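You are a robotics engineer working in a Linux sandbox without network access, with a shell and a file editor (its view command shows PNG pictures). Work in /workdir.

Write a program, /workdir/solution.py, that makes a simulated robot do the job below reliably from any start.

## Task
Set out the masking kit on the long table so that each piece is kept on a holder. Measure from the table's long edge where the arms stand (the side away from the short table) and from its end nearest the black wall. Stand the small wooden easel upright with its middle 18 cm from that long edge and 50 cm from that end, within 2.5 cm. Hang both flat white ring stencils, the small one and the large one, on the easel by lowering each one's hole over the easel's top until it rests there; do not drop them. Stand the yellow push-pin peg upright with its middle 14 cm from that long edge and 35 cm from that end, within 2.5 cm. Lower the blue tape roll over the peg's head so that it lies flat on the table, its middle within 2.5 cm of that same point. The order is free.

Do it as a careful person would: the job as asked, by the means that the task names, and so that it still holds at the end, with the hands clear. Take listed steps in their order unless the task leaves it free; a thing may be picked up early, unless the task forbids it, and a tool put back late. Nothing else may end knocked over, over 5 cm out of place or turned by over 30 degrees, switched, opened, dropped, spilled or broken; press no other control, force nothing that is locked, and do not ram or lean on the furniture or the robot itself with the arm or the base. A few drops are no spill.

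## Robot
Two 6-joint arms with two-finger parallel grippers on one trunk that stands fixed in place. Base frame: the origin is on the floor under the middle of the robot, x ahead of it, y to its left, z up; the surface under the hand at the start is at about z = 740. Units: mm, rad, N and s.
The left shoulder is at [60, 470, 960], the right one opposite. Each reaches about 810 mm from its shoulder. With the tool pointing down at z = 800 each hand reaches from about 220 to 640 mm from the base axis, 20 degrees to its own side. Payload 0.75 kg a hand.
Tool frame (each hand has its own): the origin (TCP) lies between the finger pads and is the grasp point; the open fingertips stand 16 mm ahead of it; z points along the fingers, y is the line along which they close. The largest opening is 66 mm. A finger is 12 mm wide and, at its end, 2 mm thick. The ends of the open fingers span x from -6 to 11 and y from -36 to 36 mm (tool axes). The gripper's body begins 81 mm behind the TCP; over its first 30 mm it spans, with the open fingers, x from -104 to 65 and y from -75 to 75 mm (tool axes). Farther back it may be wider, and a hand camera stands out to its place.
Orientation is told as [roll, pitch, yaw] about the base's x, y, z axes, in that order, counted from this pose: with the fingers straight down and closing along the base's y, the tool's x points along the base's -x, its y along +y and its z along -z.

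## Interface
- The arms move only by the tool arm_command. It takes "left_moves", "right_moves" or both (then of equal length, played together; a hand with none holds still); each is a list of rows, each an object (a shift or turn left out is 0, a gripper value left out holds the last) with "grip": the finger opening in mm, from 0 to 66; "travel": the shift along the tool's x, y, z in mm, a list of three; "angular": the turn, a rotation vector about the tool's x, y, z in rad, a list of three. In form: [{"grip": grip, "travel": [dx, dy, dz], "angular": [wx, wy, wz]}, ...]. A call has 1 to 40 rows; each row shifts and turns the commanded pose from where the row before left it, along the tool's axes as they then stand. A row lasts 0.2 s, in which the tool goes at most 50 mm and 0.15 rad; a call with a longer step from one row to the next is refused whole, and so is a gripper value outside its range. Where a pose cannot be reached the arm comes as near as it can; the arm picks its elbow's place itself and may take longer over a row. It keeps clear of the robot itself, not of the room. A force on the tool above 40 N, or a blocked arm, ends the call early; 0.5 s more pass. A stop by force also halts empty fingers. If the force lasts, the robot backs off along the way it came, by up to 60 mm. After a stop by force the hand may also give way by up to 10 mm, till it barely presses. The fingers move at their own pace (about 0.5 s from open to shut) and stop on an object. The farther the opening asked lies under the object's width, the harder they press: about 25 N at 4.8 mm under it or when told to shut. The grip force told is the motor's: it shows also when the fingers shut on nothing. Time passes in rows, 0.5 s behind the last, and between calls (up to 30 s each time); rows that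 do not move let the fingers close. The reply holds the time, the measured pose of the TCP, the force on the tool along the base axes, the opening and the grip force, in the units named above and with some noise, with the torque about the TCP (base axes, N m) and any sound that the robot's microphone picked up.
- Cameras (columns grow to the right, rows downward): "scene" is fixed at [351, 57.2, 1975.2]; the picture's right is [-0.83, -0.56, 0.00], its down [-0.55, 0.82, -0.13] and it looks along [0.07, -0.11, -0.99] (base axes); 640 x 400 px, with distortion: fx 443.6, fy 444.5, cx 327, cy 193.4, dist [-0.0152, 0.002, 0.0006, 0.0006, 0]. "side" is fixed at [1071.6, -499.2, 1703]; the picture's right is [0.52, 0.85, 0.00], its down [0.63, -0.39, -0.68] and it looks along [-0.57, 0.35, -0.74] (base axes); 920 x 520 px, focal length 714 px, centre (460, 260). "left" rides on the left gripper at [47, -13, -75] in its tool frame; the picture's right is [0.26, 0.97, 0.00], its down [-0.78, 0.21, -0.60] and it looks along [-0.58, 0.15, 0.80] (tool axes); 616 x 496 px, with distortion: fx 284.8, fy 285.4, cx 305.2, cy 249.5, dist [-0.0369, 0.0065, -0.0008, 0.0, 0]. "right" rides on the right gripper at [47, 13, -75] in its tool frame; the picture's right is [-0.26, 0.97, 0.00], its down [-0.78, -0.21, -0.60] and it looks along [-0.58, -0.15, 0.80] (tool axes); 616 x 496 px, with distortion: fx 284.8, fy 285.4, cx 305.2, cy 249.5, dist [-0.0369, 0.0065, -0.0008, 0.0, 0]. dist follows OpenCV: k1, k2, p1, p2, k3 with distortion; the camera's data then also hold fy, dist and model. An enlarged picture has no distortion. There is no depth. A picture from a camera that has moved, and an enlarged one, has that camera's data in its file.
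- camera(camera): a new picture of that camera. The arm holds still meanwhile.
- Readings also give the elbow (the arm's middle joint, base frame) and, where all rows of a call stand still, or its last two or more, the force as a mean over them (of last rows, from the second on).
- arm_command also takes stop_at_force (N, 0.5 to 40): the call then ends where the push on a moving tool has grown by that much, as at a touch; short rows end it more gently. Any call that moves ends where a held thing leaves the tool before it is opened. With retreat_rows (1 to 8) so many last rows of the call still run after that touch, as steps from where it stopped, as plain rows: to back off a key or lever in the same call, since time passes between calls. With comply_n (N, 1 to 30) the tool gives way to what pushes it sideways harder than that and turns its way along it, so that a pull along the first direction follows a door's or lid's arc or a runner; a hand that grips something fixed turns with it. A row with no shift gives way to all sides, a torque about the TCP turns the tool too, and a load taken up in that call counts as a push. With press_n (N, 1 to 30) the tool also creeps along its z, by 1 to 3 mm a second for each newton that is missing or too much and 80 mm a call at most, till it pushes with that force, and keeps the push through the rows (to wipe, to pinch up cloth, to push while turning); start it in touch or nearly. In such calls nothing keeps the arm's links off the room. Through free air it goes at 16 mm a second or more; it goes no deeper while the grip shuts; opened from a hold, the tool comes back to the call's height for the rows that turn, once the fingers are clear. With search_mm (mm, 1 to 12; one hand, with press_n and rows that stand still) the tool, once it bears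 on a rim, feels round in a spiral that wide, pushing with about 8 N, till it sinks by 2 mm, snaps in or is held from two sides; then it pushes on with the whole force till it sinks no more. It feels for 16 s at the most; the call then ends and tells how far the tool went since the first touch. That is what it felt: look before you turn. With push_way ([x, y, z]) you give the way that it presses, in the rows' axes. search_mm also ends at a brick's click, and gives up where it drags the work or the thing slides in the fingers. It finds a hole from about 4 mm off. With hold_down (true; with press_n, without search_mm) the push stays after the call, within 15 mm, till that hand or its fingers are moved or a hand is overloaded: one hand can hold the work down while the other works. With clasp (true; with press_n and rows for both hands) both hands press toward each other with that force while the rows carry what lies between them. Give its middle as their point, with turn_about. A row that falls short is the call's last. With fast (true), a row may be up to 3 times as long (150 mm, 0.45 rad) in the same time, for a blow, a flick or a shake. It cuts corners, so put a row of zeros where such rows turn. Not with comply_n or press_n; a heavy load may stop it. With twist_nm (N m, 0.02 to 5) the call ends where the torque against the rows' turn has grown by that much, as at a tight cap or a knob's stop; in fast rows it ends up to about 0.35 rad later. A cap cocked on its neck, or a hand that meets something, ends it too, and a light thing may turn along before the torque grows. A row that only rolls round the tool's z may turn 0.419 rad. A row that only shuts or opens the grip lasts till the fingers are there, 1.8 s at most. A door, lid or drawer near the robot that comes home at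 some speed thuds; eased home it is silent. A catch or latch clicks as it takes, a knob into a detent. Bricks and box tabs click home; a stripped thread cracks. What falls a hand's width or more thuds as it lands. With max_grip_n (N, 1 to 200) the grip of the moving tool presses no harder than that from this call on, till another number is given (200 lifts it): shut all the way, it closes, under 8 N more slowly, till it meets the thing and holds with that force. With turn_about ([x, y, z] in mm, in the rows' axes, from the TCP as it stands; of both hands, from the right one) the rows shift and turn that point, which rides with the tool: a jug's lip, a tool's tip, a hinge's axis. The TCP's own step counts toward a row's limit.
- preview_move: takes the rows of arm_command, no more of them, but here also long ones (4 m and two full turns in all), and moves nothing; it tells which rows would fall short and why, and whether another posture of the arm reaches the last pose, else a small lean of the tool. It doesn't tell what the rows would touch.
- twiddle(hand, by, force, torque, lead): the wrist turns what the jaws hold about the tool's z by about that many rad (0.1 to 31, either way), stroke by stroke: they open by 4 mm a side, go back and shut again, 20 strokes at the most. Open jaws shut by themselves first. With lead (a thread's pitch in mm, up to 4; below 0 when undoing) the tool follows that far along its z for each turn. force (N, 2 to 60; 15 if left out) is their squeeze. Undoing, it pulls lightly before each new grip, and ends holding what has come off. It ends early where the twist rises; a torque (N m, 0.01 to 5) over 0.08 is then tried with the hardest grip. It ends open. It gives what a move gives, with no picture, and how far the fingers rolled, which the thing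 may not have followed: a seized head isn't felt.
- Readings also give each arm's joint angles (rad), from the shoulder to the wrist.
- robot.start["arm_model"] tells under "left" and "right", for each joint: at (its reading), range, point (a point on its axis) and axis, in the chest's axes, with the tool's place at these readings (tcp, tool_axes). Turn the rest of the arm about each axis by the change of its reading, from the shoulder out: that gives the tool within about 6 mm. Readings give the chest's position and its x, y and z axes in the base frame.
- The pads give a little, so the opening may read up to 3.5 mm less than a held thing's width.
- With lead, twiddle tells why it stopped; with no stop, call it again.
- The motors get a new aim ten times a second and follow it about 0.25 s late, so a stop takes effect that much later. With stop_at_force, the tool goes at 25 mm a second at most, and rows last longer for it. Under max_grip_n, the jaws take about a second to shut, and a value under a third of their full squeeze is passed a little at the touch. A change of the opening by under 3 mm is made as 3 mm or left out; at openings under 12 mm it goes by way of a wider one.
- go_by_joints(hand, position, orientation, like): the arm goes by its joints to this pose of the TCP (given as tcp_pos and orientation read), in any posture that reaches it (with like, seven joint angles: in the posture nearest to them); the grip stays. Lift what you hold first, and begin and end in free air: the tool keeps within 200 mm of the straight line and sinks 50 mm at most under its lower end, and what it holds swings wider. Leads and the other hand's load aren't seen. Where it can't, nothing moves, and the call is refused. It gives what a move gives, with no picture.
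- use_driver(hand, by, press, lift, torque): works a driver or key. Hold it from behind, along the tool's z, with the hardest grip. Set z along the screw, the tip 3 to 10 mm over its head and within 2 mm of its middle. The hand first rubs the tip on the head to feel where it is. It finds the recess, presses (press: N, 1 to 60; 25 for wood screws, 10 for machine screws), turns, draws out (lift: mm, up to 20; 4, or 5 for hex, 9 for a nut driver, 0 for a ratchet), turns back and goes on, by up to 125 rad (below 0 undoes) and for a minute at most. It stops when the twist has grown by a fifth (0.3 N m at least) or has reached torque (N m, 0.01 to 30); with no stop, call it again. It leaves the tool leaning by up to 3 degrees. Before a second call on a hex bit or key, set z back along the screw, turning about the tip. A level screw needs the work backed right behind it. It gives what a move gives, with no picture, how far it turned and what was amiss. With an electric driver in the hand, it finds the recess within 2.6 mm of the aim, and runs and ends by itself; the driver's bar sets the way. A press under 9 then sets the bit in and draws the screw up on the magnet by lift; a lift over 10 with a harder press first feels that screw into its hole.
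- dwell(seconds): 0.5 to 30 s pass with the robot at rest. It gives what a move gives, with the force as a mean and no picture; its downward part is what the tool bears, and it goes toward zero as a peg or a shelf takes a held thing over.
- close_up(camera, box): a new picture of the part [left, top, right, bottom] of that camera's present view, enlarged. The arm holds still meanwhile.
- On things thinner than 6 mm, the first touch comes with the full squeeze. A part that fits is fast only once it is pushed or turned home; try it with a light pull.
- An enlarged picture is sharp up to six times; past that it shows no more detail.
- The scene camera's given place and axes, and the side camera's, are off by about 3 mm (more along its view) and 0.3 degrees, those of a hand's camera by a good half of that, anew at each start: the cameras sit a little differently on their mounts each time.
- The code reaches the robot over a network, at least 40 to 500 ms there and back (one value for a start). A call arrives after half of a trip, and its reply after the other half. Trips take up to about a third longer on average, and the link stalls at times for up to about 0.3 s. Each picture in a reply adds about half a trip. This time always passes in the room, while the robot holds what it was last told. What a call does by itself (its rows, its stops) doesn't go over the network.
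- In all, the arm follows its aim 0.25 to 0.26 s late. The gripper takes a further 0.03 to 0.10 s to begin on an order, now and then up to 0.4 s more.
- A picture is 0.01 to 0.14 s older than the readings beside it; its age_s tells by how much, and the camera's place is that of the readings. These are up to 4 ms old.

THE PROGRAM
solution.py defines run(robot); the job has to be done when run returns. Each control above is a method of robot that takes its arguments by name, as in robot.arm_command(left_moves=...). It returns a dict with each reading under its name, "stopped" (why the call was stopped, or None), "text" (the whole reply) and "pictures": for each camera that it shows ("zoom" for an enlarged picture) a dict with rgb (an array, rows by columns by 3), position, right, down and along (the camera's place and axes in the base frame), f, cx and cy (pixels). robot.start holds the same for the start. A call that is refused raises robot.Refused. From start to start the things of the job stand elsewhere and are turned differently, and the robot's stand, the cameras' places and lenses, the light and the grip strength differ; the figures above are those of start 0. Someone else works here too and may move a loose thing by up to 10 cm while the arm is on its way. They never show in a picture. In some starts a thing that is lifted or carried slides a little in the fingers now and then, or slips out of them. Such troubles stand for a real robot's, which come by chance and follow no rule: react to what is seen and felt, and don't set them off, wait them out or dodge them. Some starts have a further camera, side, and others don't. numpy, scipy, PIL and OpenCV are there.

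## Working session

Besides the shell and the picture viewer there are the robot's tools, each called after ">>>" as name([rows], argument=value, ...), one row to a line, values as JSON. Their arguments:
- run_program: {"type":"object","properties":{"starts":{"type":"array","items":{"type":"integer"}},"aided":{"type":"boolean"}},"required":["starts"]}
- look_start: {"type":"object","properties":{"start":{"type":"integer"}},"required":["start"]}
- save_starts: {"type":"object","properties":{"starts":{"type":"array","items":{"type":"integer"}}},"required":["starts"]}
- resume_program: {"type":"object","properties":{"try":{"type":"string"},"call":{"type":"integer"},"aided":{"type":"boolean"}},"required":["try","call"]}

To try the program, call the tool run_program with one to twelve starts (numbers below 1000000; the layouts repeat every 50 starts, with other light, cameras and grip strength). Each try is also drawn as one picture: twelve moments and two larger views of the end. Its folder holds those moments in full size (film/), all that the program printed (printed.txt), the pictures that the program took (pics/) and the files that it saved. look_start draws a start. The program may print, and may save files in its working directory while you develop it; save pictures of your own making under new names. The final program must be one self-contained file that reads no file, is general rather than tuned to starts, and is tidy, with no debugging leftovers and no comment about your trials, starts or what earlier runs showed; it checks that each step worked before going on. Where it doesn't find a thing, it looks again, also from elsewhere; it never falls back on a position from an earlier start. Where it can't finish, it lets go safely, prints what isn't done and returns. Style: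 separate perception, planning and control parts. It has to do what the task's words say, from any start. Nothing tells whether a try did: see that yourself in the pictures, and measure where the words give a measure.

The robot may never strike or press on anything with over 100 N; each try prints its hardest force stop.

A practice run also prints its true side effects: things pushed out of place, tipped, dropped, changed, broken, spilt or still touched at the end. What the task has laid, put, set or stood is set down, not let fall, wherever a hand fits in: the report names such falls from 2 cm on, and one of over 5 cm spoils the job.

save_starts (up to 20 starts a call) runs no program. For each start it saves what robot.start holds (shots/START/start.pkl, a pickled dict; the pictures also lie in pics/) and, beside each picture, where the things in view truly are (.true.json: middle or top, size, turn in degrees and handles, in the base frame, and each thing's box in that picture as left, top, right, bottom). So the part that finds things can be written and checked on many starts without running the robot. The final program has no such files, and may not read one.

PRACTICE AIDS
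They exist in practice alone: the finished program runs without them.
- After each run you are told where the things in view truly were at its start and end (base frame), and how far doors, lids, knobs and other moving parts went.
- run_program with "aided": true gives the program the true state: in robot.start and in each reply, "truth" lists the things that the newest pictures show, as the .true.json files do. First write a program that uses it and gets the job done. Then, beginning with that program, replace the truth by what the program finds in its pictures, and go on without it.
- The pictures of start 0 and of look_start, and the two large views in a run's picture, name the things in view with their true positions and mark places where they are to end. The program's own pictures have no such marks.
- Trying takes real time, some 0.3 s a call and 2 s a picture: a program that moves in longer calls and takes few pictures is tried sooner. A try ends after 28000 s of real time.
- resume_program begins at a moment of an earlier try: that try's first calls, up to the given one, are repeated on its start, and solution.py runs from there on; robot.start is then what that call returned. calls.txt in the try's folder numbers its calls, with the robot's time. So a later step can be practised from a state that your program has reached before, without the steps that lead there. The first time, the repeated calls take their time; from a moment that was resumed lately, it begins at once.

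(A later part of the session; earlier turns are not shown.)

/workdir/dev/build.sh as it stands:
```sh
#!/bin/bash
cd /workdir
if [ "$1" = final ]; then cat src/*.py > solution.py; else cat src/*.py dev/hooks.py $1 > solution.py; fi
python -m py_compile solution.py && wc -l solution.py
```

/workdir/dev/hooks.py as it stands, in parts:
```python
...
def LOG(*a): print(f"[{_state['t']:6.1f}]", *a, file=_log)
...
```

View /workdir/viz/a.png

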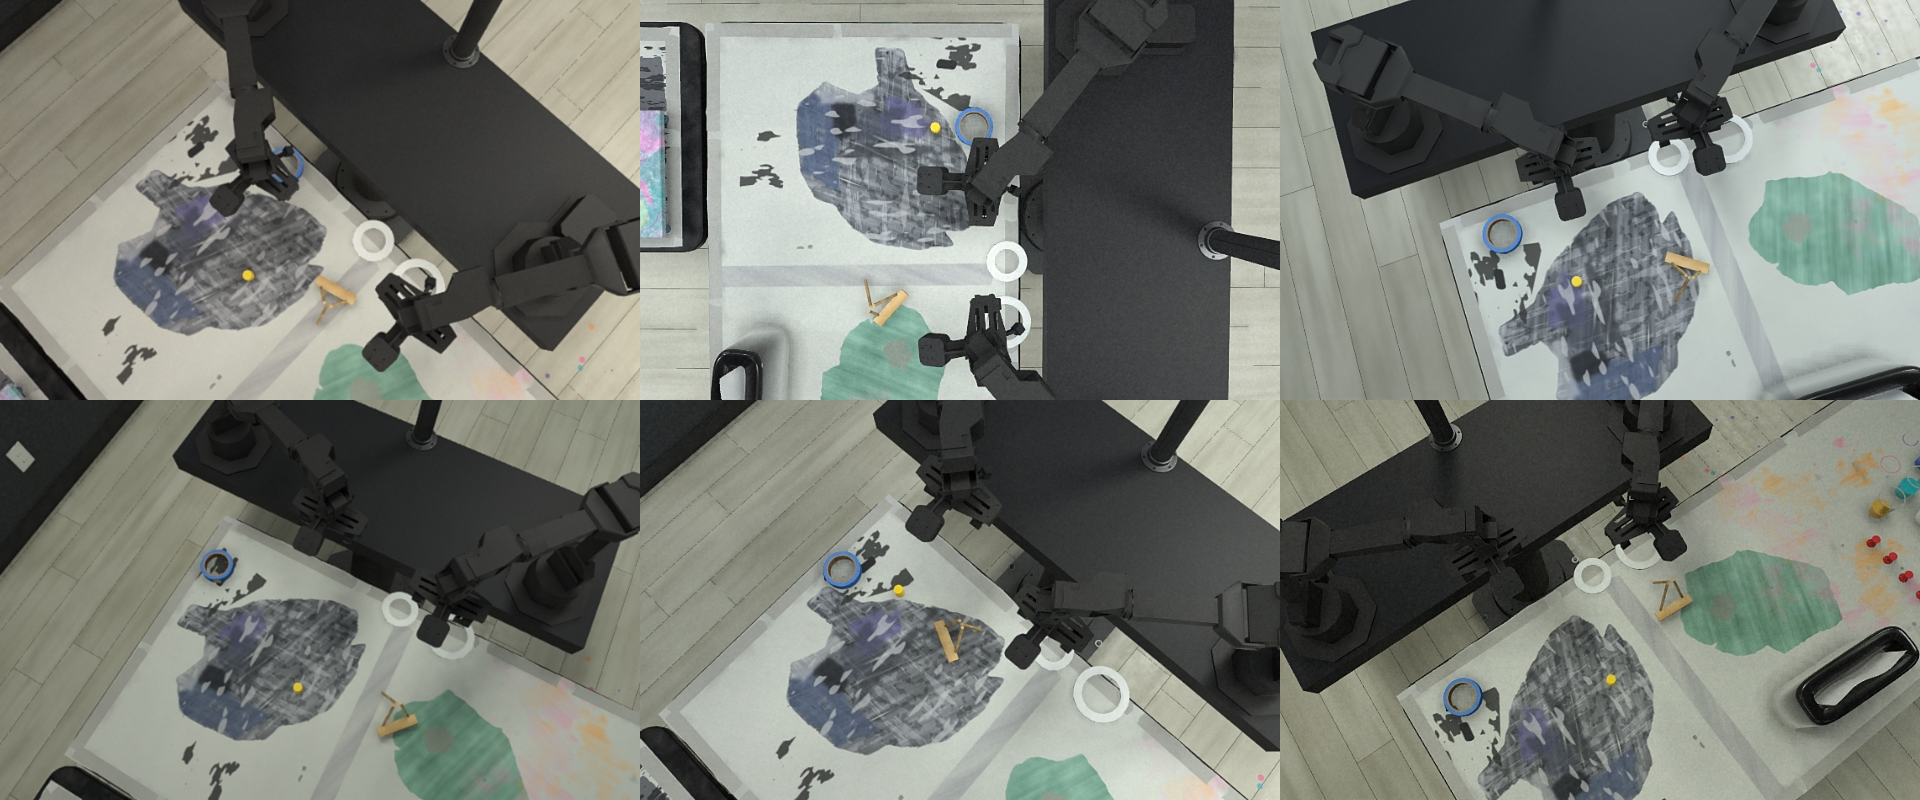

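```bash
cd /workdir; cp -r src /tmp/src_025; cat > dev/cast.py <<'E'


# ---- fault injection: strong colour casts (development only) ----
import os, random
_rng = random.Random(os.getpid() + int(time.time()))
_casts = {c: np.array(_rng.choice([(0.53, 0.95, 1.22), (1.22, 0.95, 0.55), (0.53, 0.95, 1.22), (0.85, 1.15, 0.8)])) for c in ('scene', 'left', 'right', 'side')}
_casts['zoom'] = _casts['scene']; LOG('INJECT', _casts)
def _tint(reply):
    for name, pic in reply.get('pictures', {}).items():
        pic['rgb'] = (np.asarray(pic['rgb']) * _casts[name]).clip(0, 255).astype(np.uint8)
    return reply
_Plain = _Spy
class _Spy(_Plain):
    def __init__(self, robot): super().__init__(robot); _tint(self.start)
    def __getattr__(self, name):
        f = super().__getattr__(name)
        return lambda **k: _tint(f(**k))
E
dev/build.sh dev/cast.py
```

```text
1712 solution.py
```

>>> run_program(starts=[1106,1001,1052,1122,1059,1123], aided=true)

```text
start 1106: the program ran to its end; ended at 279 s after 229 calls; force stops 0; side effects: none; picture: runs/025_start1106/film.png
truly, at the start (base frame, mm): mini easel middle [657.0, 92.0, 810.0], turned -39.0 degrees; long table far end top [605.0, -45.0, 740.0], turned -90.0 degrees; circle stencil middle [260.0, 61.0, 742.0], turned 180.0 degrees; circle stencil middle [265.0, 210.0, 742.0], turned 180.0 degrees; canvas riser middle [564.0, -184.0, 755.0], turned 69.0 degrees; masking tape roll middle [428.0, -304.0, 752.0], turned -98.0 degrees
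truly, at the end (base frame, mm): mini easel middle [410.0, -9.0, 810.0], turned -43.0 degrees; long table far end top [605.0, -45.0, 740.0], turned -90.0 degrees; circle stencil middle [406.0, -14.0, 818.0], turned 134.0 degrees; circle stencil middle [411.0, -10.0, 774.0], turned -148.0 degrees; canvas riser middle [368.0, -163.0, 755.0], turned 69.0 degrees; masking tape roll middle [366.0, -157.0, 752.0], turned -69.0 degrees; paint cup middle [560.0, 800.0, 783.0], turned -25.0 degrees
Done.

start 1001: the program ran to its end; ended at 260 s after 214 calls; force stops 0; side effects: none; picture: runs/025_start1001/film.png
truly, at the start (base frame, mm): mini easel middle [606.0, 125.0, 810.0], turned -159.0 degrees; long table far end top [705.0, 5.0, 740.0], turned -90.0 degrees; circle stencil middle [360.0, 111.0, 742.0], turned 180.0 degrees; circle stencil middle [365.0, 260.0, 742.0], turned 180.0 degrees; canvas riser middle [552.0, -265.0, 755.0], turned -111.0 degrees; masking tape roll middle [412.0, -369.0, 752.0], turned -47.0 degrees; paint cup middle [660.0, 850.0, 783.0], turned -25.0 degrees
truly, at the end (base frame, mm): mini easel middle [509.0, 37.0, 810.0], turned -165.0 degrees; long table far end top [705.0, 5.0, 740.0], turned -90.0 degrees; circle stencil middle [507.0, 45.0, 819.0], turned 179.0 degrees; circle stencil middle [510.0, 38.0, 775.0], turned 119.0 degrees; canvas riser middle [466.0, -113.0, 755.0], turned -80.0 degrees; masking tape roll middle [462.0, -114.0, 752.0], turned 14.0 degrees
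Done.

start 1052: the program ran to its end; ended at 265 s after 229 calls; force stops 0; side effects: none; picture: runs/025_start1052/film.png
truly, at the start (base frame, mm): mini easel middle [447.0, 189.0, 810.0], turned -75.0 degrees; long table far end top [605.0, 55.0, 740.0], turned -90.0 degrees; circle stencil middle [260.0, 161.0, 742.0], turned 180.0 degrees; circle stencil middle [265.0, 310.0, 742.0], turned 180.0 degrees; canvas riser middle [528.0, 8.0, 755.0], turned -179.0 degrees; masking tape roll middle [280.0, -120.0, 752.0], turned -52.0 degrees
truly, at the end (base frame, mm): mini easel middle [407.0, 95.0, 810.0], turned -105.0 degrees; long table far end top [605.0, 55.0, 740.0], turned -90.0 degrees; circle stencil middle [401.0, 97.0, 819.0], turned 38.0 degrees; circle stencil middle [405.0, 96.0, 775.0], turned -54.0 degrees; canvas riser middle [364.0, -63.0, 755.0], turned -136.0 degrees; masking tape roll middle [360.0, -62.0, 752.0], turned -18.0 degrees
Done.

start 1122: the program ran to its end; ended at 310 s after 233 calls; force stops 0; side effects: none; picture: runs/025_start1122/film.png
truly, at the start (base frame, mm): mini easel middle [503.0, 38.0, 810.0], turned -39.0 degrees; long table far end top [655.0, 55.0, 740.0], turned -90.0 degrees; circle stencil middle [310.0, 161.0, 742.0], turned 180.0 degrees; circle stencil middle [315.0, 310.0, 742.0], turned 180.0 degrees; canvas riser middle [512.0, -222.0, 755.0], turned -55.0 degrees; masking tape roll middle [341.0, -296.0, 752.0], turned -135.0 degrees
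truly, at the end (base frame, mm): mini easel middle [458.0, 91.0, 810.0], turned -32.0 degrees; long table far end top [655.0, 55.0, 740.0], turned -90.0 degrees; circle stencil middle [454.0, 88.0, 819.0], turned -116.0 degrees; circle stencil middle [458.0, 90.0, 776.0], turned -60.0 degrees; canvas riser middle [419.0, -55.0, 755.0], turned -25.0 degrees; masking tape roll middle [416.0, -57.0, 752.0], turned -65.0 degrees
Done.

start 1059: the program ran to its end; ended at 304 s after 240 calls; force stops 0; side effects: none; picture: runs/025_start1059/film.png
truly, at the start (base frame, mm): mini easel middle [567.0, 139.0, 810.0], turned -132.0 degrees; long table far end top [605.0, -45.0, 740.0], turned -90.0 degrees; circle stencil middle [260.0, 61.0, 742.0], turned 180.0 degrees; circle stencil middle [265.0, 210.0, 742.0], turned 180.0 degrees; canvas riser middle [432.0, -260.0, 755.0], turned 106.0 degrees; masking tape roll middle [340.0, -262.0, 752.0], turned -91.0 degrees
truly, at the end (base frame, mm): mini easel middle [407.0, -13.0, 810.0], turned -151.0 degrees; long table far end top [605.0, -45.0, 740.0], turned -90.0 degrees; circle stencil middle [403.0, -6.0, 819.0], turned -150.0 degrees; circle stencil middle [406.0, -12.0, 776.0], turned 78.0 degrees; canvas riser middle [367.0, -161.0, 755.0], turned 105.0 degrees; masking tape roll middle [367.0, -154.0, 752.0], turned -60.0 degrees; paint cup middle [560.0, 800.0, 783.0], turned -25.0 degrees
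Done.

start 1123: the program ran to its end; ended at 259 s after 238 calls; force stops 0; side effects: none; picture: runs/025_start1123/film.png
truly, at the start (base frame, mm): mini easel middle [432.0, -66.0, 810.0], turned 64.0 degrees; long table far end top [655.0, 5.0, 740.0], turned -90.0 degrees; circle stencil middle [310.0, 111.0, 742.0], turned 180.0 degrees; circle stencil middle [315.0, 260.0, 742.0], turned 180.0 degrees; canvas riser middle [453.0, -253.0, 755.0], turned -113.0 degrees; masking tape roll middle [507.0, -393.0, 752.0], turned -33.0 degrees
truly, at the end (base frame, mm): mini easel middle [461.0, 33.0, 810.0], turned 43.0 degrees; long table far end top [655.0, 5.0, 740.0], turned -90.0 degrees; circle stencil middle [462.0, 28.0, 818.0], turned 125.0 degrees; circle stencil middle [461.0, 33.0, 775.0], turned -139.0 degrees; canvas riser middle [417.0, -115.0, 755.0], turned -113.0 degrees; masking tape roll middle [414.0, -112.0, 752.0], turned -38.0 degrees
Setback: the tape roll is no longer where it was.
Done.
```

```bash
cd /workdir; python dev/stats.py 025; grep -h INJECT runs/025_*/log.txt | cut -c1-170; grep -B5 SETBACK runs/025_start1123/log.txt | cut -c1-200; for r in runs/025_*; do awk -v r=$r '/fit#/{n=$0; sub(/.*fit#[0-9]+ /,"",n); split(n,a," sup "); split(a[2],b," "); if (b[1]<0.65 && b[3]>0.25) print r, $0}' $r/log.txt | cut -c1-190; done; grep -h CAL runs/025_*/log.txt | cut -c1-150
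```

```text
025_start1001 ea fall  1 t 0 mv 0 | pe fall  0 t 0 mv 0 | ta fall  0 t 0 mv 1 | la fall  8 t 8/ 8 push  0 et0 | sm fall  1 t16/16 push  1 et0
025_start1052 ea fall  1 t 0 mv 2 | pe fall  0 t 2 mv 1 | ta fall  0 t 0 mv 1 | la fall  7 t 8/ 8 push  1 et0 | sm fall  2 t15/16 push  1 et0
025_start1059 ea fall  0 t 0 mv 0 | pe fall  0 t 1 mv 0 | ta fall  1 t 1 mv 1 | la fall  6 t 8/ 8 push  1 et0 | sm fall  0 t16/16 push  0 et0
025_start1106 ea fall  2 t 0 mv 1 | pe fall  0 t 0 mv 0 | ta fall  0 t 0 mv 1 | la fall  9 t25/24 push  1 et0 | sm fall  3 t16/16 push  1 et0
025_start1122 ea fall  0 t 0 mv 1 | pe fall  4 t 0 mv 1 | ta fall  0 t 0 mv 0 | la fall  9 t25/24 push  3 et0 | sm fall  4 t24/24 push  2 et0
025_start1123 ea fall  0 t 0 mv 1 | pe fall  0 t 0 mv 0 | ta fall  1 t 1 mv 0 | la fall  8 t24/24 push  2 et3 | sm fall  6 t24/24 push  3 et0
[   0.0] INJECT {'scene': array([0.5, 0.9, 1.2]), 'left': array([1.2, 0.9, 0.6]), 'right': array([1.2, 0.9, 0.6]), 'side': array([0.5, 0.9, 1.2]), 'zoom': array([0.5, 0.9
[   0.0] INJECT {'scene': array([0.5, 0.9, 1.2]), 'left': array([1.2, 0.9, 0.6]), 'right': array([0.8, 1.1, 0.8]), 'side': array([0.5, 0.9, 1.2]), 'zoom': array([0.5, 0.9
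[   0.0] INJECT {'scene': array([0.5, 0.9, 1.2]), 'left': array([0.5, 0.9, 1.2]), 'right': array([0.8, 1.1, 0.8]), 'side': array([0.5, 0.9, 1.2]), 'zoom': array([0.5, 0.9
[   0.0] INJECT {'scene': array([0.5, 0.9, 1.2]), 'left': array([0.5, 0.9, 1.2]), 'right': array([0.8, 1.1, 0.8]), 'side': array([1.2, 0.9, 0.6]), 'zoom': array([0.5, 0.9
[   0.0] INJECT {'scene': array([0.5, 0.9, 1.2]), 'left': array([0.8, 1.1, 0.8]), 'right': array([0.8, 1.1, 0.8]), 'side': array([0.5, 0.9, 1.2]), 'zoom': array([0.5, 0.9
[   0.0] INJECT {'scene': array([0.5, 0.9, 1.2]), 'left': array([1.2, 0.9, 0.6]), 'right': array([0.5, 0.9, 1.2]), 'side': array([1.2, 0.9, 0.6]), 'zoom': array([0.5, 0.9
[ 122.0]     truth mini e[457, 36, 810] y44.0 t0 circle[310, 111, 742] y180.0 t0 circle[315, 260, 742] y180.0 t0 canvas[417, -115, 755] y-113.0 t0 maskin[595, -402, 752] y-34.0 t0
[ 124.2]   right follow at [ 513.  -354.2   40.2] err [-4.7 -1.4 -7.8] 1.0deg gap 35.0 gf 0.0 F [4.1, -0.2, 5.4] bend 1.43
[ 125.0]   right settle at [ 517.9 -352.1   46.3] err [ 0.2  0.6 -1.7] 0.2deg gap 35.0 gf 0.1 F [-1.9, -0.1, -8.3] bend 1.41
[ 125.0]     call 115 picture ['right']
[ 125.0]   fit#62 tape roll sup 0.05 vis 0.65 mis 1.55 [ 521.7 -382.4    0. ] yaw 75 tilt 0.0 d [10.1  8.6  0. ] rot [-0.  0. -0.] check_place
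[ 125.0] SETBACK the tape roll is no longer where it was
runs/025_start1001 [ 189.8]   fit#95 large ring sup 0.62 vis 0.33 mis 0.83 [433.6 141.2 144.8] yaw -107 tilt 4.2 d [-0.  -0.3  0. ] rot [-0.  0. -0.] check_hold
runs/025_start1001 [ 194.6]   fit#100 large ring sup 0.61 vis 0.29 mis 0.98 [480.8  47.6 169.8] yaw -135 tilt 8.0 d [-18.1   6.1  -1.4] rot [ 0. -0. -0.] check_hold
runs/025_start1059 [ 188.4]   fit#82 peg sup 0.34 vis 0.85 mis 1.25 [425.9  45.2  -0. ] yaw 0 tilt 0.0 d [ 3.9  1.2 -0. ] rot [0. 0. 0.] confirm
runs/025_start1059 [ 188.4]   fit#84 peg sup 0.17 vis 1.00 mis 1.47 [ 368.2 -151.    11.4] yaw 81 tilt 90.0 d [-2.9  2.9  0. ] rot [10.9 -0.   0. ] confirm
runs/025_start1059 [ 188.4]   fit#85 peg sup 0.15 vis 0.98 mis 1.48 [ 370.5 -180.6   11.4] yaw -93 tilt 90.0 d [0.5 2.4 0. ] rot [-3.2  0.   0. ] confirm
runs/025_start1059 [ 188.4]   fit#86 peg sup 0.14 vis 1.00 mis 1.48 [ 368.3 -150.7   11.4] yaw 106 tilt 90.0 d [ 1.8  4.4 -0. ] rot [-13.7  -0.   -0. ] confirm
runs/025_start1059 [ 246.8]   fit#115 peg sup 0.20 vis 1.00 mis 1.45 [ 368.5 -150.5   11.4] yaw 76 tilt 90.0 d [-2.6  3.4  0. ] rot [ 6. -0. -0.] confirm
runs/025_start1059 [ 246.8]   fit#116 peg sup 0.12 vis 0.97 mis 1.49 [ 368.  -180.5   11.4] yaw -85 tilt 90.0 d [-2.   2.5  0. ] rot [ 4.6  0.  -0. ] confirm
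runs/025_start1059 [ 246.8]   fit#117 peg sup 0.15 vis 1.00 mis 1.47 [ 369.7 -150.9   11.4] yaw 104 tilt 90.0 d [4.8 3.  0. ] rot [-5.8 -0.  -0. ] confirm
runs/025_start1059 [ 298.5]   fit#146 peg sup 0.15 vis 1.00 mis 1.47 [ 367.6 -151.    11.4] yaw 85 tilt 90.0 d [-3.5  2.9 -0. ] rot [14.9 -0.   0. ] confirm
runs/025_start1059 [ 298.5]   fit#147 peg sup 0.24 vis 1.00 mis 1.42 [ 360.8 -179.1   11.4] yaw -105 tilt 90.0 d [-0.1  2.9  0. ] rot [5. 0. 0.] confirm
runs/025_start1059 [ 298.5]   fit#148 peg sup 0.17 vis 1.00 mis 1.47 [ 378.3 -178.2   11.4] yaw -67 tilt 90.0 d [3.2 3.9 0. ] rot [ 2.7  0.  -0. ] confirm
runs/025_start1122 [ 220.1]   fit#90 large ring sup 0.36 vis 0.29 mis 1.35 [330.8 301.4  22.5] yaw -15 tilt 0.6 d [  3.2 -10.1  -0.1] rot [-0. -0. -0.] check_hold
runs/025_start1123 [ 125.0]   fit#62 tape roll sup 0.05 vis 0.65 mis 1.55 [ 521.7 -382.4    0. ] yaw 75 tilt 0.0 d [10.1  8.6  0. ] rot [-0.  0. -0.] check_place
runs/025_start1123 [ 131.8]   fit#65 tape roll sup 0.08 vis 1.00 mis 1.52 [ 520.3 -383.8   -0. ] yaw 0 tilt 0.0 d [ 9.4  7.6 -0. ] rot [-0. -0.  0.] confirm
[  35.0] CAL [0.4, 0.4, 0.4, 0.4, 0.1, 0.2, 0.2, 0.4, 0.2, 0.4] [51, 79, 51, 61, 81, 67, 66, 34, 80, 103]
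[  35.0] CAL [0.4, 0.4, 0.4, 0.4, 0.1, 0.2, 0.2, 0.4, 0.2, 0.4] [51, 79, 51, 61, 81, 67, 66, 34, 80, 103]
[  33.8] CAL [0.3, 0.6, 0.4, 0.3, 0.2, 0.2, 0.2, 0.2, 0.3, 0.1] [59, 89, 67, 95, 71, 55, 74, 35, 90, 118]
[  33.8] CAL [0.3, 0.6, 0.4, 0.3, 0.2, 0.2, 0.2, 0.2, 0.3, 0.1] [59, 89, 67, 95, 71, 55, 74, 35, 90, 118]
[  39.9] CAL [0.5, 0.3, 0.5, 0.3, 0.2, 0.2, 0.1, 0.2, 0.2, 0.2] [48, 69, 30, 100, 86, 82, 83, 52, 73, 59]
[  39.9] CAL [0.5, 0.3, 0.5, 0.3, 0.2, 0.2, 0.1, 0.2, 0.2, 0.2] [48, 69, 30, 100, 86, 82, 83, 52, 73, 59]
[  36.3] CAL [0.3, 0.2, 0.4, 0.5, 0.7, 0.2, 0.2, 0.2, 0.2, 0.2] [54, 69, 46, 86, 76, 74, 72, 40, 85, 96]
[  36.3] CAL [0.3, 0.2, 0.4, 0.5, 0.7, 0.2, 0.2, 0.2, 0.2, 0.2] [54, 69, 46, 86, 76, 74, 72, 40, 85, 96]
[  40.1] CAL [0.4, 0.4, 0.7, 0.2, 0.2, 0.4, 0.2, 0.6, 0.2, 0.4] [62, 77, 49, 73, 79, 54, 54, 23, 79, 99]
[  40.1] CAL [0.4, 0.4, 0.7, 0.2, 0.2, 0.4, 0.2, 0.6, 0.2, 0.4] [62, 77, 49, 73, 79, 54, 54, 23, 79, 99]
[  33.7] CAL [0.4, 0.3, 0.4, 0.3, 0.2, 0.1, 0.3, 0.3, 0.3, 0.2] [45, 63, 27, 78, 93, 50, 80, 56, 67, 69]
[  33.7] CAL [0.4, 0.3, 0.4, 0.3, 0.2, 0.1, 0.3, 0.3, 0.3, 0.2] [45, 63, 27, 78, 93, 50, 80, 56, 67, 69]
```

```bash
cd /workdir; dev/build.sh final; awk 'length>100{print FILENAME":"FNR": "$0}' solution.py; sed -n '/^class Job/,$p' solution.py; grep -n -B3 "^# =====" solution.py | head -70
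```

```text
1605 solution.py
class Job:
    """Surveys the table, makes the next move, and repeats until nothing is left to do."""

    MAX_MOVES = 20
    # Where a hand looks at the table from: x, y to its own side, lean, roll.
    LOOKOUTS = ((520, 260, 0.5, -2.7), (420, 40, 0.2, -1.5), (320, 380, 0, 0),
                (460, 220, 0.2, 1.4), (520, 60, 0.6, 2.7))

    def __init__(self, robot):
        self.arms = [Arm(robot, hand) for hand in HANDS]
        self.cameras = Cameras(robot, self.arms)
        self.agenda, self.things, self.expected = None, {}, {}
        self.failures, self.set_aside = collections.Counter(), set()
        self.carrier = None

    def others(self, shape):
        return {other: frame for other, frame in self.things.items() if other is not shape}

    def park(self):
        for arm in self.arms:
            arm.park()

    def tour(self):
        """Each hand in turn looks at the table from all its lookouts."""
        looks = []
        for arm in self.arms:
            side = np.sign(arm.kin.shoulder[1])
            for x, y, lean, roll in self.LOOKOUTS:
                tool = arm.kin.pointing([x, side * y, TABLE_Z + 230], lean, side * roll)
                arm.jump(arm.kin.solve(tool))
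                looks.append((arm, self.cameras.hand_view(arm)))
            arm.park()
        return looks

    def learn_table(self):
        """Maps the table, calibrates the arms in that map and finds the marks."""
        self.park()
        table_map, views, sightings = TableMap(self.cameras.quarters()), [], []
        for arm, view in self.tour():
            matches = register(table_map, view)
            if matches is not None:
                views.append(view)
                sightings.append((arm, view.joints, matches))
        errors = calibrate(self.arms, sightings)
        good = [index for index, error in enumerate(errors) if error < 3]
        if any(sum(sightings[index][0] is arm for index in good) < 3 for arm in self.arms):
            raise Setback("a hand camera does not match the table")
        calibrate(self.arms, [sightings[index] for index in good])
        self.agenda = Agenda(table_map.find_corner([views[index] for index in good]))

    def guesses(self, shape, look):
        """Poses in which a thing may be, the likeliest first; `look` gives a view to search."""
        if shape in self.expected:
            yield self.expected[shape]
        for rest in shape.rests:
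            yield from search_table(shape, rest, look().without(self.things))
        if shape in RINGS:
            seat = hanging_move(shape, {EASEL: on_table(0, 0)}).goals[:, 2, 3].min()
            yield from search_table(shape, shift(z=seat - TABLE_Z), look().without(self.things))

    def examine(self, shape, guess, view):
        """What a view shows of a thing near a guessed pose."""
        view = view.without(self.things)
        if shape in RINGS and guess[2, 3] > TABLE_Z + 12:
            return fit_pose(shape, pose(place=guess[:3, 3]), view, HANGING)
        return fit_pose(shape, shape.at_rest(guess), view)

    def locate(self, shape, look, look_closely, least_visible):
        """Notes the pose of a thing that fits the pictures best, if any does well enough.
        In a new place it has to show more plainly than where it is expected."""
        sightings = []
        for guess in self.guesses(shape, look):
            sighting = self.examine(shape, guess, look_closely(shape, guess))
            least_support = 0.65 if guess is self.expected.get(shape) else 0.75
            if sighting.support > least_support and sighting.visible > least_visible:
                sightings.append(sighting)
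                if sighting.support > 0.8 and (shape in RINGS or is_upright(guess)):
                    break
        if sightings:
            best = min(sightings, key=lambda sighting: sighting.misfit)
            self.things[shape] = self.expected[shape] = best.frame

    def missing(self):
        """What is not found yet, first the things that may cover others."""
        return [shape for shape in reversed(KIT) if shape not in self.things]

    def survey(self):
        """Finds all things with the arms out of the way. What the scene camera does not show
        at a second look either, the hands look for."""
        self.park()
        self.things = {}
        for _ in range(2):
            overview = functools.cache(self.cameras.overview)
            for shape in self.missing():
                least_visible = 0.1 if shape is EASEL else 0.25     # the rings cover most of it
                self.locate(shape, overview, self.cameras.close_view, least_visible)
        for _, view in self.tour() if self.missing() else []:
            for shape in self.missing():
                self.locate(shape, lambda: view, lambda *_: view, 0.5)

    def watch(self, handled):
        """Makes sure that the scene camera shows the other things where they were."""
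        overview = self.cameras.overview()
        for shape, frame in self.others(handled).items():
            sighting = fit_pose(shape, frame, overview.without(self.others(shape)))
            if sighting.visible > 0.45 and sighting.support < 0.35:
                raise Setback(f"the {shape.name} is no longer where it was")

    def check_place(self, arm, shape, frame):
        """Looks from the hand whether a thing is still there, and gives its pose."""
        view = self.cameras.hand_view(arm).without(self.others(shape))
        sighting = fit_pose(shape, frame, view)
        if sighting.visible < 0.3:
            return frame
        if sighting.support < 0.4 or apart(sighting.frame, frame) > 15:
            raise Setback(f"the {shape.name} is no longer where it was")
        return shape.at_rest(sighting.frame)

    def check_hold(self, arm, shape, hold):
        """Makes sure that a thing is in the fingers, and looks how it sits there now."""
        if not 2 < arm.gap < hold.width + 4:
            raise Setback(f"the fingers have lost the {shape.name}")
        view = self.cameras.hand_view(arm)
        tool = arm.kin.tool(view.joints)
        self.things[shape] = fit_held(shape, tool @ inverse(hold.frame), view, tool)
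        return dataclasses.replace(hold, frame=inverse(self.things[shape]) @ tool)

    def pick(self, shape, plan):
        """Takes hold of a thing and lifts it a little; gives the hold as it has turned out."""
        arm, hold, frame = plan.arm, plan.hold, shape.at_rest(plan.start)
        approach = frame @ hold.frame @ shift(z=-APPROACH)
        arm.hover(approach)
        self.watch(shape)
        self.check_place(arm, shape, frame)
        arm.play([arm.kin.joints(approach)], 120)
        frame = self.check_place(arm, shape, frame)
        arm.follow([frame @ hold.frame @ shift(z=-25)], 70, hold.opening)
        arm.settle(2.5)
        frame = self.check_place(arm, shape, frame)
        arm.follow([frame @ hold.frame], 50)
        if shape in RINGS:
            arm.touch_down(12)
        else:
            arm.settle(2)
        self.check_place(arm, shape, frame)
        arm.grasp()
        if abs(arm.gap - hold.width + 1.5) > 4:
            raise Setback(f"the fingers missed the {shape.name}")
        self.carrier = arm
        grip = raised(frame @ hold.frame, (arm.tool - frame @ hold.frame)[2, 3])
        arm.follow([raised(arm.tool, CARRY_HEIGHT)], 60)
        return dataclasses.replace(hold, frame=inverse(frame) @ grip)

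    def bring(self, planner, arm, hold):
        """Carries the held thing over its goal, with a halt to look before the last stretch."""
        shape = planner.move.shape
        for left_to_go in (shape.radius + 50, 0):
            hold = self.check_hold(arm, shape, hold)
            self.watch(shape)
            delivery = planner.delivery(arm, hold, arm.kin.tool(arm.target) @ inverse(hold.frame))
            if delivery is None:
                raise Setback(f"there is no way to carry the {shape.name}")
            goal, path = delivery
            far = np.linalg.norm(path[:, :2, 3] - goal[:2, 3], axis=1) >= left_to_go
            if far.any():
                arm.follow(path[:np.flatnonzero(far)[-1] + 1] @ hold.frame, 150)
        return goal, path[-1], self.check_hold(arm, shape, hold)

    def put(self, planner, arm, hold):
        """Brings the held thing to its goal, lowers it and lets go."""
        shape, base = planner.move.shape, planner.move.base
        for carried in planner.carried:
            del self.things[carried]
        goal, entry, hold = self.bring(planner, arm, hold)
        if base:
            seen = self.check_place(arm, base, base.at_rest(self.things[base]))
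            correction = shift(*(seen - self.things[base])[:2, 3])
            goal, entry = correction @ goal, correction @ entry
            arm.follow([entry @ hold.frame], 60)
            arm.settle(2.5)
        arm.follow([raised(goal, 14) @ hold.frame], 70)
        arm.settle(2)
        hold = self.check_hold(arm, shape, hold)
        arm.follow([goal @ hold.frame], 30)
        if base is not EASEL:   # a seated ring would tip the easel if the hand still shifted
            arm.settle(2, tries=1)
        self.expected.update({carried: goal @ seat for carried, seat in planner.carried.items()})
        self.carrier = None
        arm.set_grip(hold.width + RELEASE)
        arm.withdraw(APPROACH)

    def choose(self):
        """The planner and the plan of the next move, or None."""
        moves = self.agenda.moves(self.things)
        asides = [move for move in self.agenda.aside_moves(self.things)
                  if moves and move.shape not in self.set_aside]
        for move in moves + asides:
            planner = Planner(self.arms, self.things, move)
            plan = planner.plan(self.failures)
            if plan is not None:
                return planner, plan
        return None

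    def make_move(self, planner, plan):
        try:
            self.put(planner, plan.arm, self.pick(planner.move.shape, plan))
        except Setback:
            self.failures[plan.arm, plan.hold] += 1
            raise
        if planner.move.is_aside:
            self.set_aside.add(planner.move.shape)
        else:
            self.set_aside.clear()

    def back_off(self, arm):
        """Sets a held thing down where it was taken, lets go and lifts the hand clear."""
        if arm is self.carrier and arm.gap > 2:
            arm.retrace()
        self.carrier = None
        if arm.is_shut:
            arm.set_grip(min(arm.gap + RELEASE, FULL_OPENING))
        arm.withdraw(50)

    def recover(self):
        for arm in self.arms:
            for _ in range(0 if arm.parked else 4):
                with contextlib.suppress(Setback):
                    self.back_off(arm)
                    break

    def run(self):
        for moves_left in range(self.MAX_MOVES, -1, -1):
            try:
                if self.agenda is None:
                    self.learn_table()
                self.survey()
                choice = self.choose() if moves_left else None
                if choice is None:
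                    break
                self.make_move(*choice)
            except Setback as setback:
                print(f"Setback: {setback}.")
                self.recover()
        undone = self.agenda.undone(self.things) if self.agenda else KIT
        print("Not done: " + ", ".join(shape.name for shape in undone) if undone else "Done.")


def run(robot):
    Job(robot).run()
26-    """A step did not work out; the job looks afresh and tries again."""
27-
28-
29:# ======================================================================================
30-# Geometry
31:# ======================================================================================
--
216-        return pose(about(2, bearing) @ about(1, np.pi - lean) @ about(2, roll), place)
217-
218-
219:# ======================================================================================
220-# Models of the kit and of the gripper
221:# ======================================================================================
--
406-                                      box_corners((-32, 32), (-32, 32), (-235, -100))]
407-
408-
409:# ======================================================================================
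410-# Perception: pictures, the table and the hands' true poses
411:# ======================================================================================
--
615-    return [float(np.median(np.abs(e))) for e in errors(fit.x)]
616-
617-
618:# ======================================================================================
619-# Perception: the things
620:# ======================================================================================
--
813-        return view
814-
815-
816:# ======================================================================================
817-# Planning
818:# ======================================================================================
--
1165-        loose.sort(key=lambda shape: self.room_at(things, shape, things[shape][:2, 3]))
1166-        return [self.aside_move(things, shape) for shape in loose]
1167-
1168:# ======================================================================================
1169-# Control
1170:# ======================================================================================
--
1350-        self.relax()
1351-
1352-
1353:# ======================================================================================
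1354-# The job
1355:# ======================================================================================
```

```bash
cd /workdir; ls; wc -l solution.py; cat dev/build.sh; head -5 src/50_control.py; tail -5 src/40_planning.py
```

```text
__pycache__
dev
pics
runs
shots
solution.py
src
start0
tri.py
viz
1605 solution.py
#!/bin/bash
cd /workdir
if [ "$1" = final ]; then cat src/*.py > solution.py; else cat src/*.py dev/hooks.py $1 > solution.py; fi
python -m py_compile solution.py && wc -l solution.py

# ======================================================================================
# Control
# ======================================================================================

        loose = [shape for shape in self.undone(things) if shape in things]
        if PEG in loose and peg_is_in_tape(things):
            loose = [shape for shape in loose if shape not in (PEG, TAPE)] + [TAPE]
        loose.sort(key=lambda shape: self.room_at(things, shape, things[shape][:2, 3]))
        return [self.aside_move(things, shape) for shape in loose]
```

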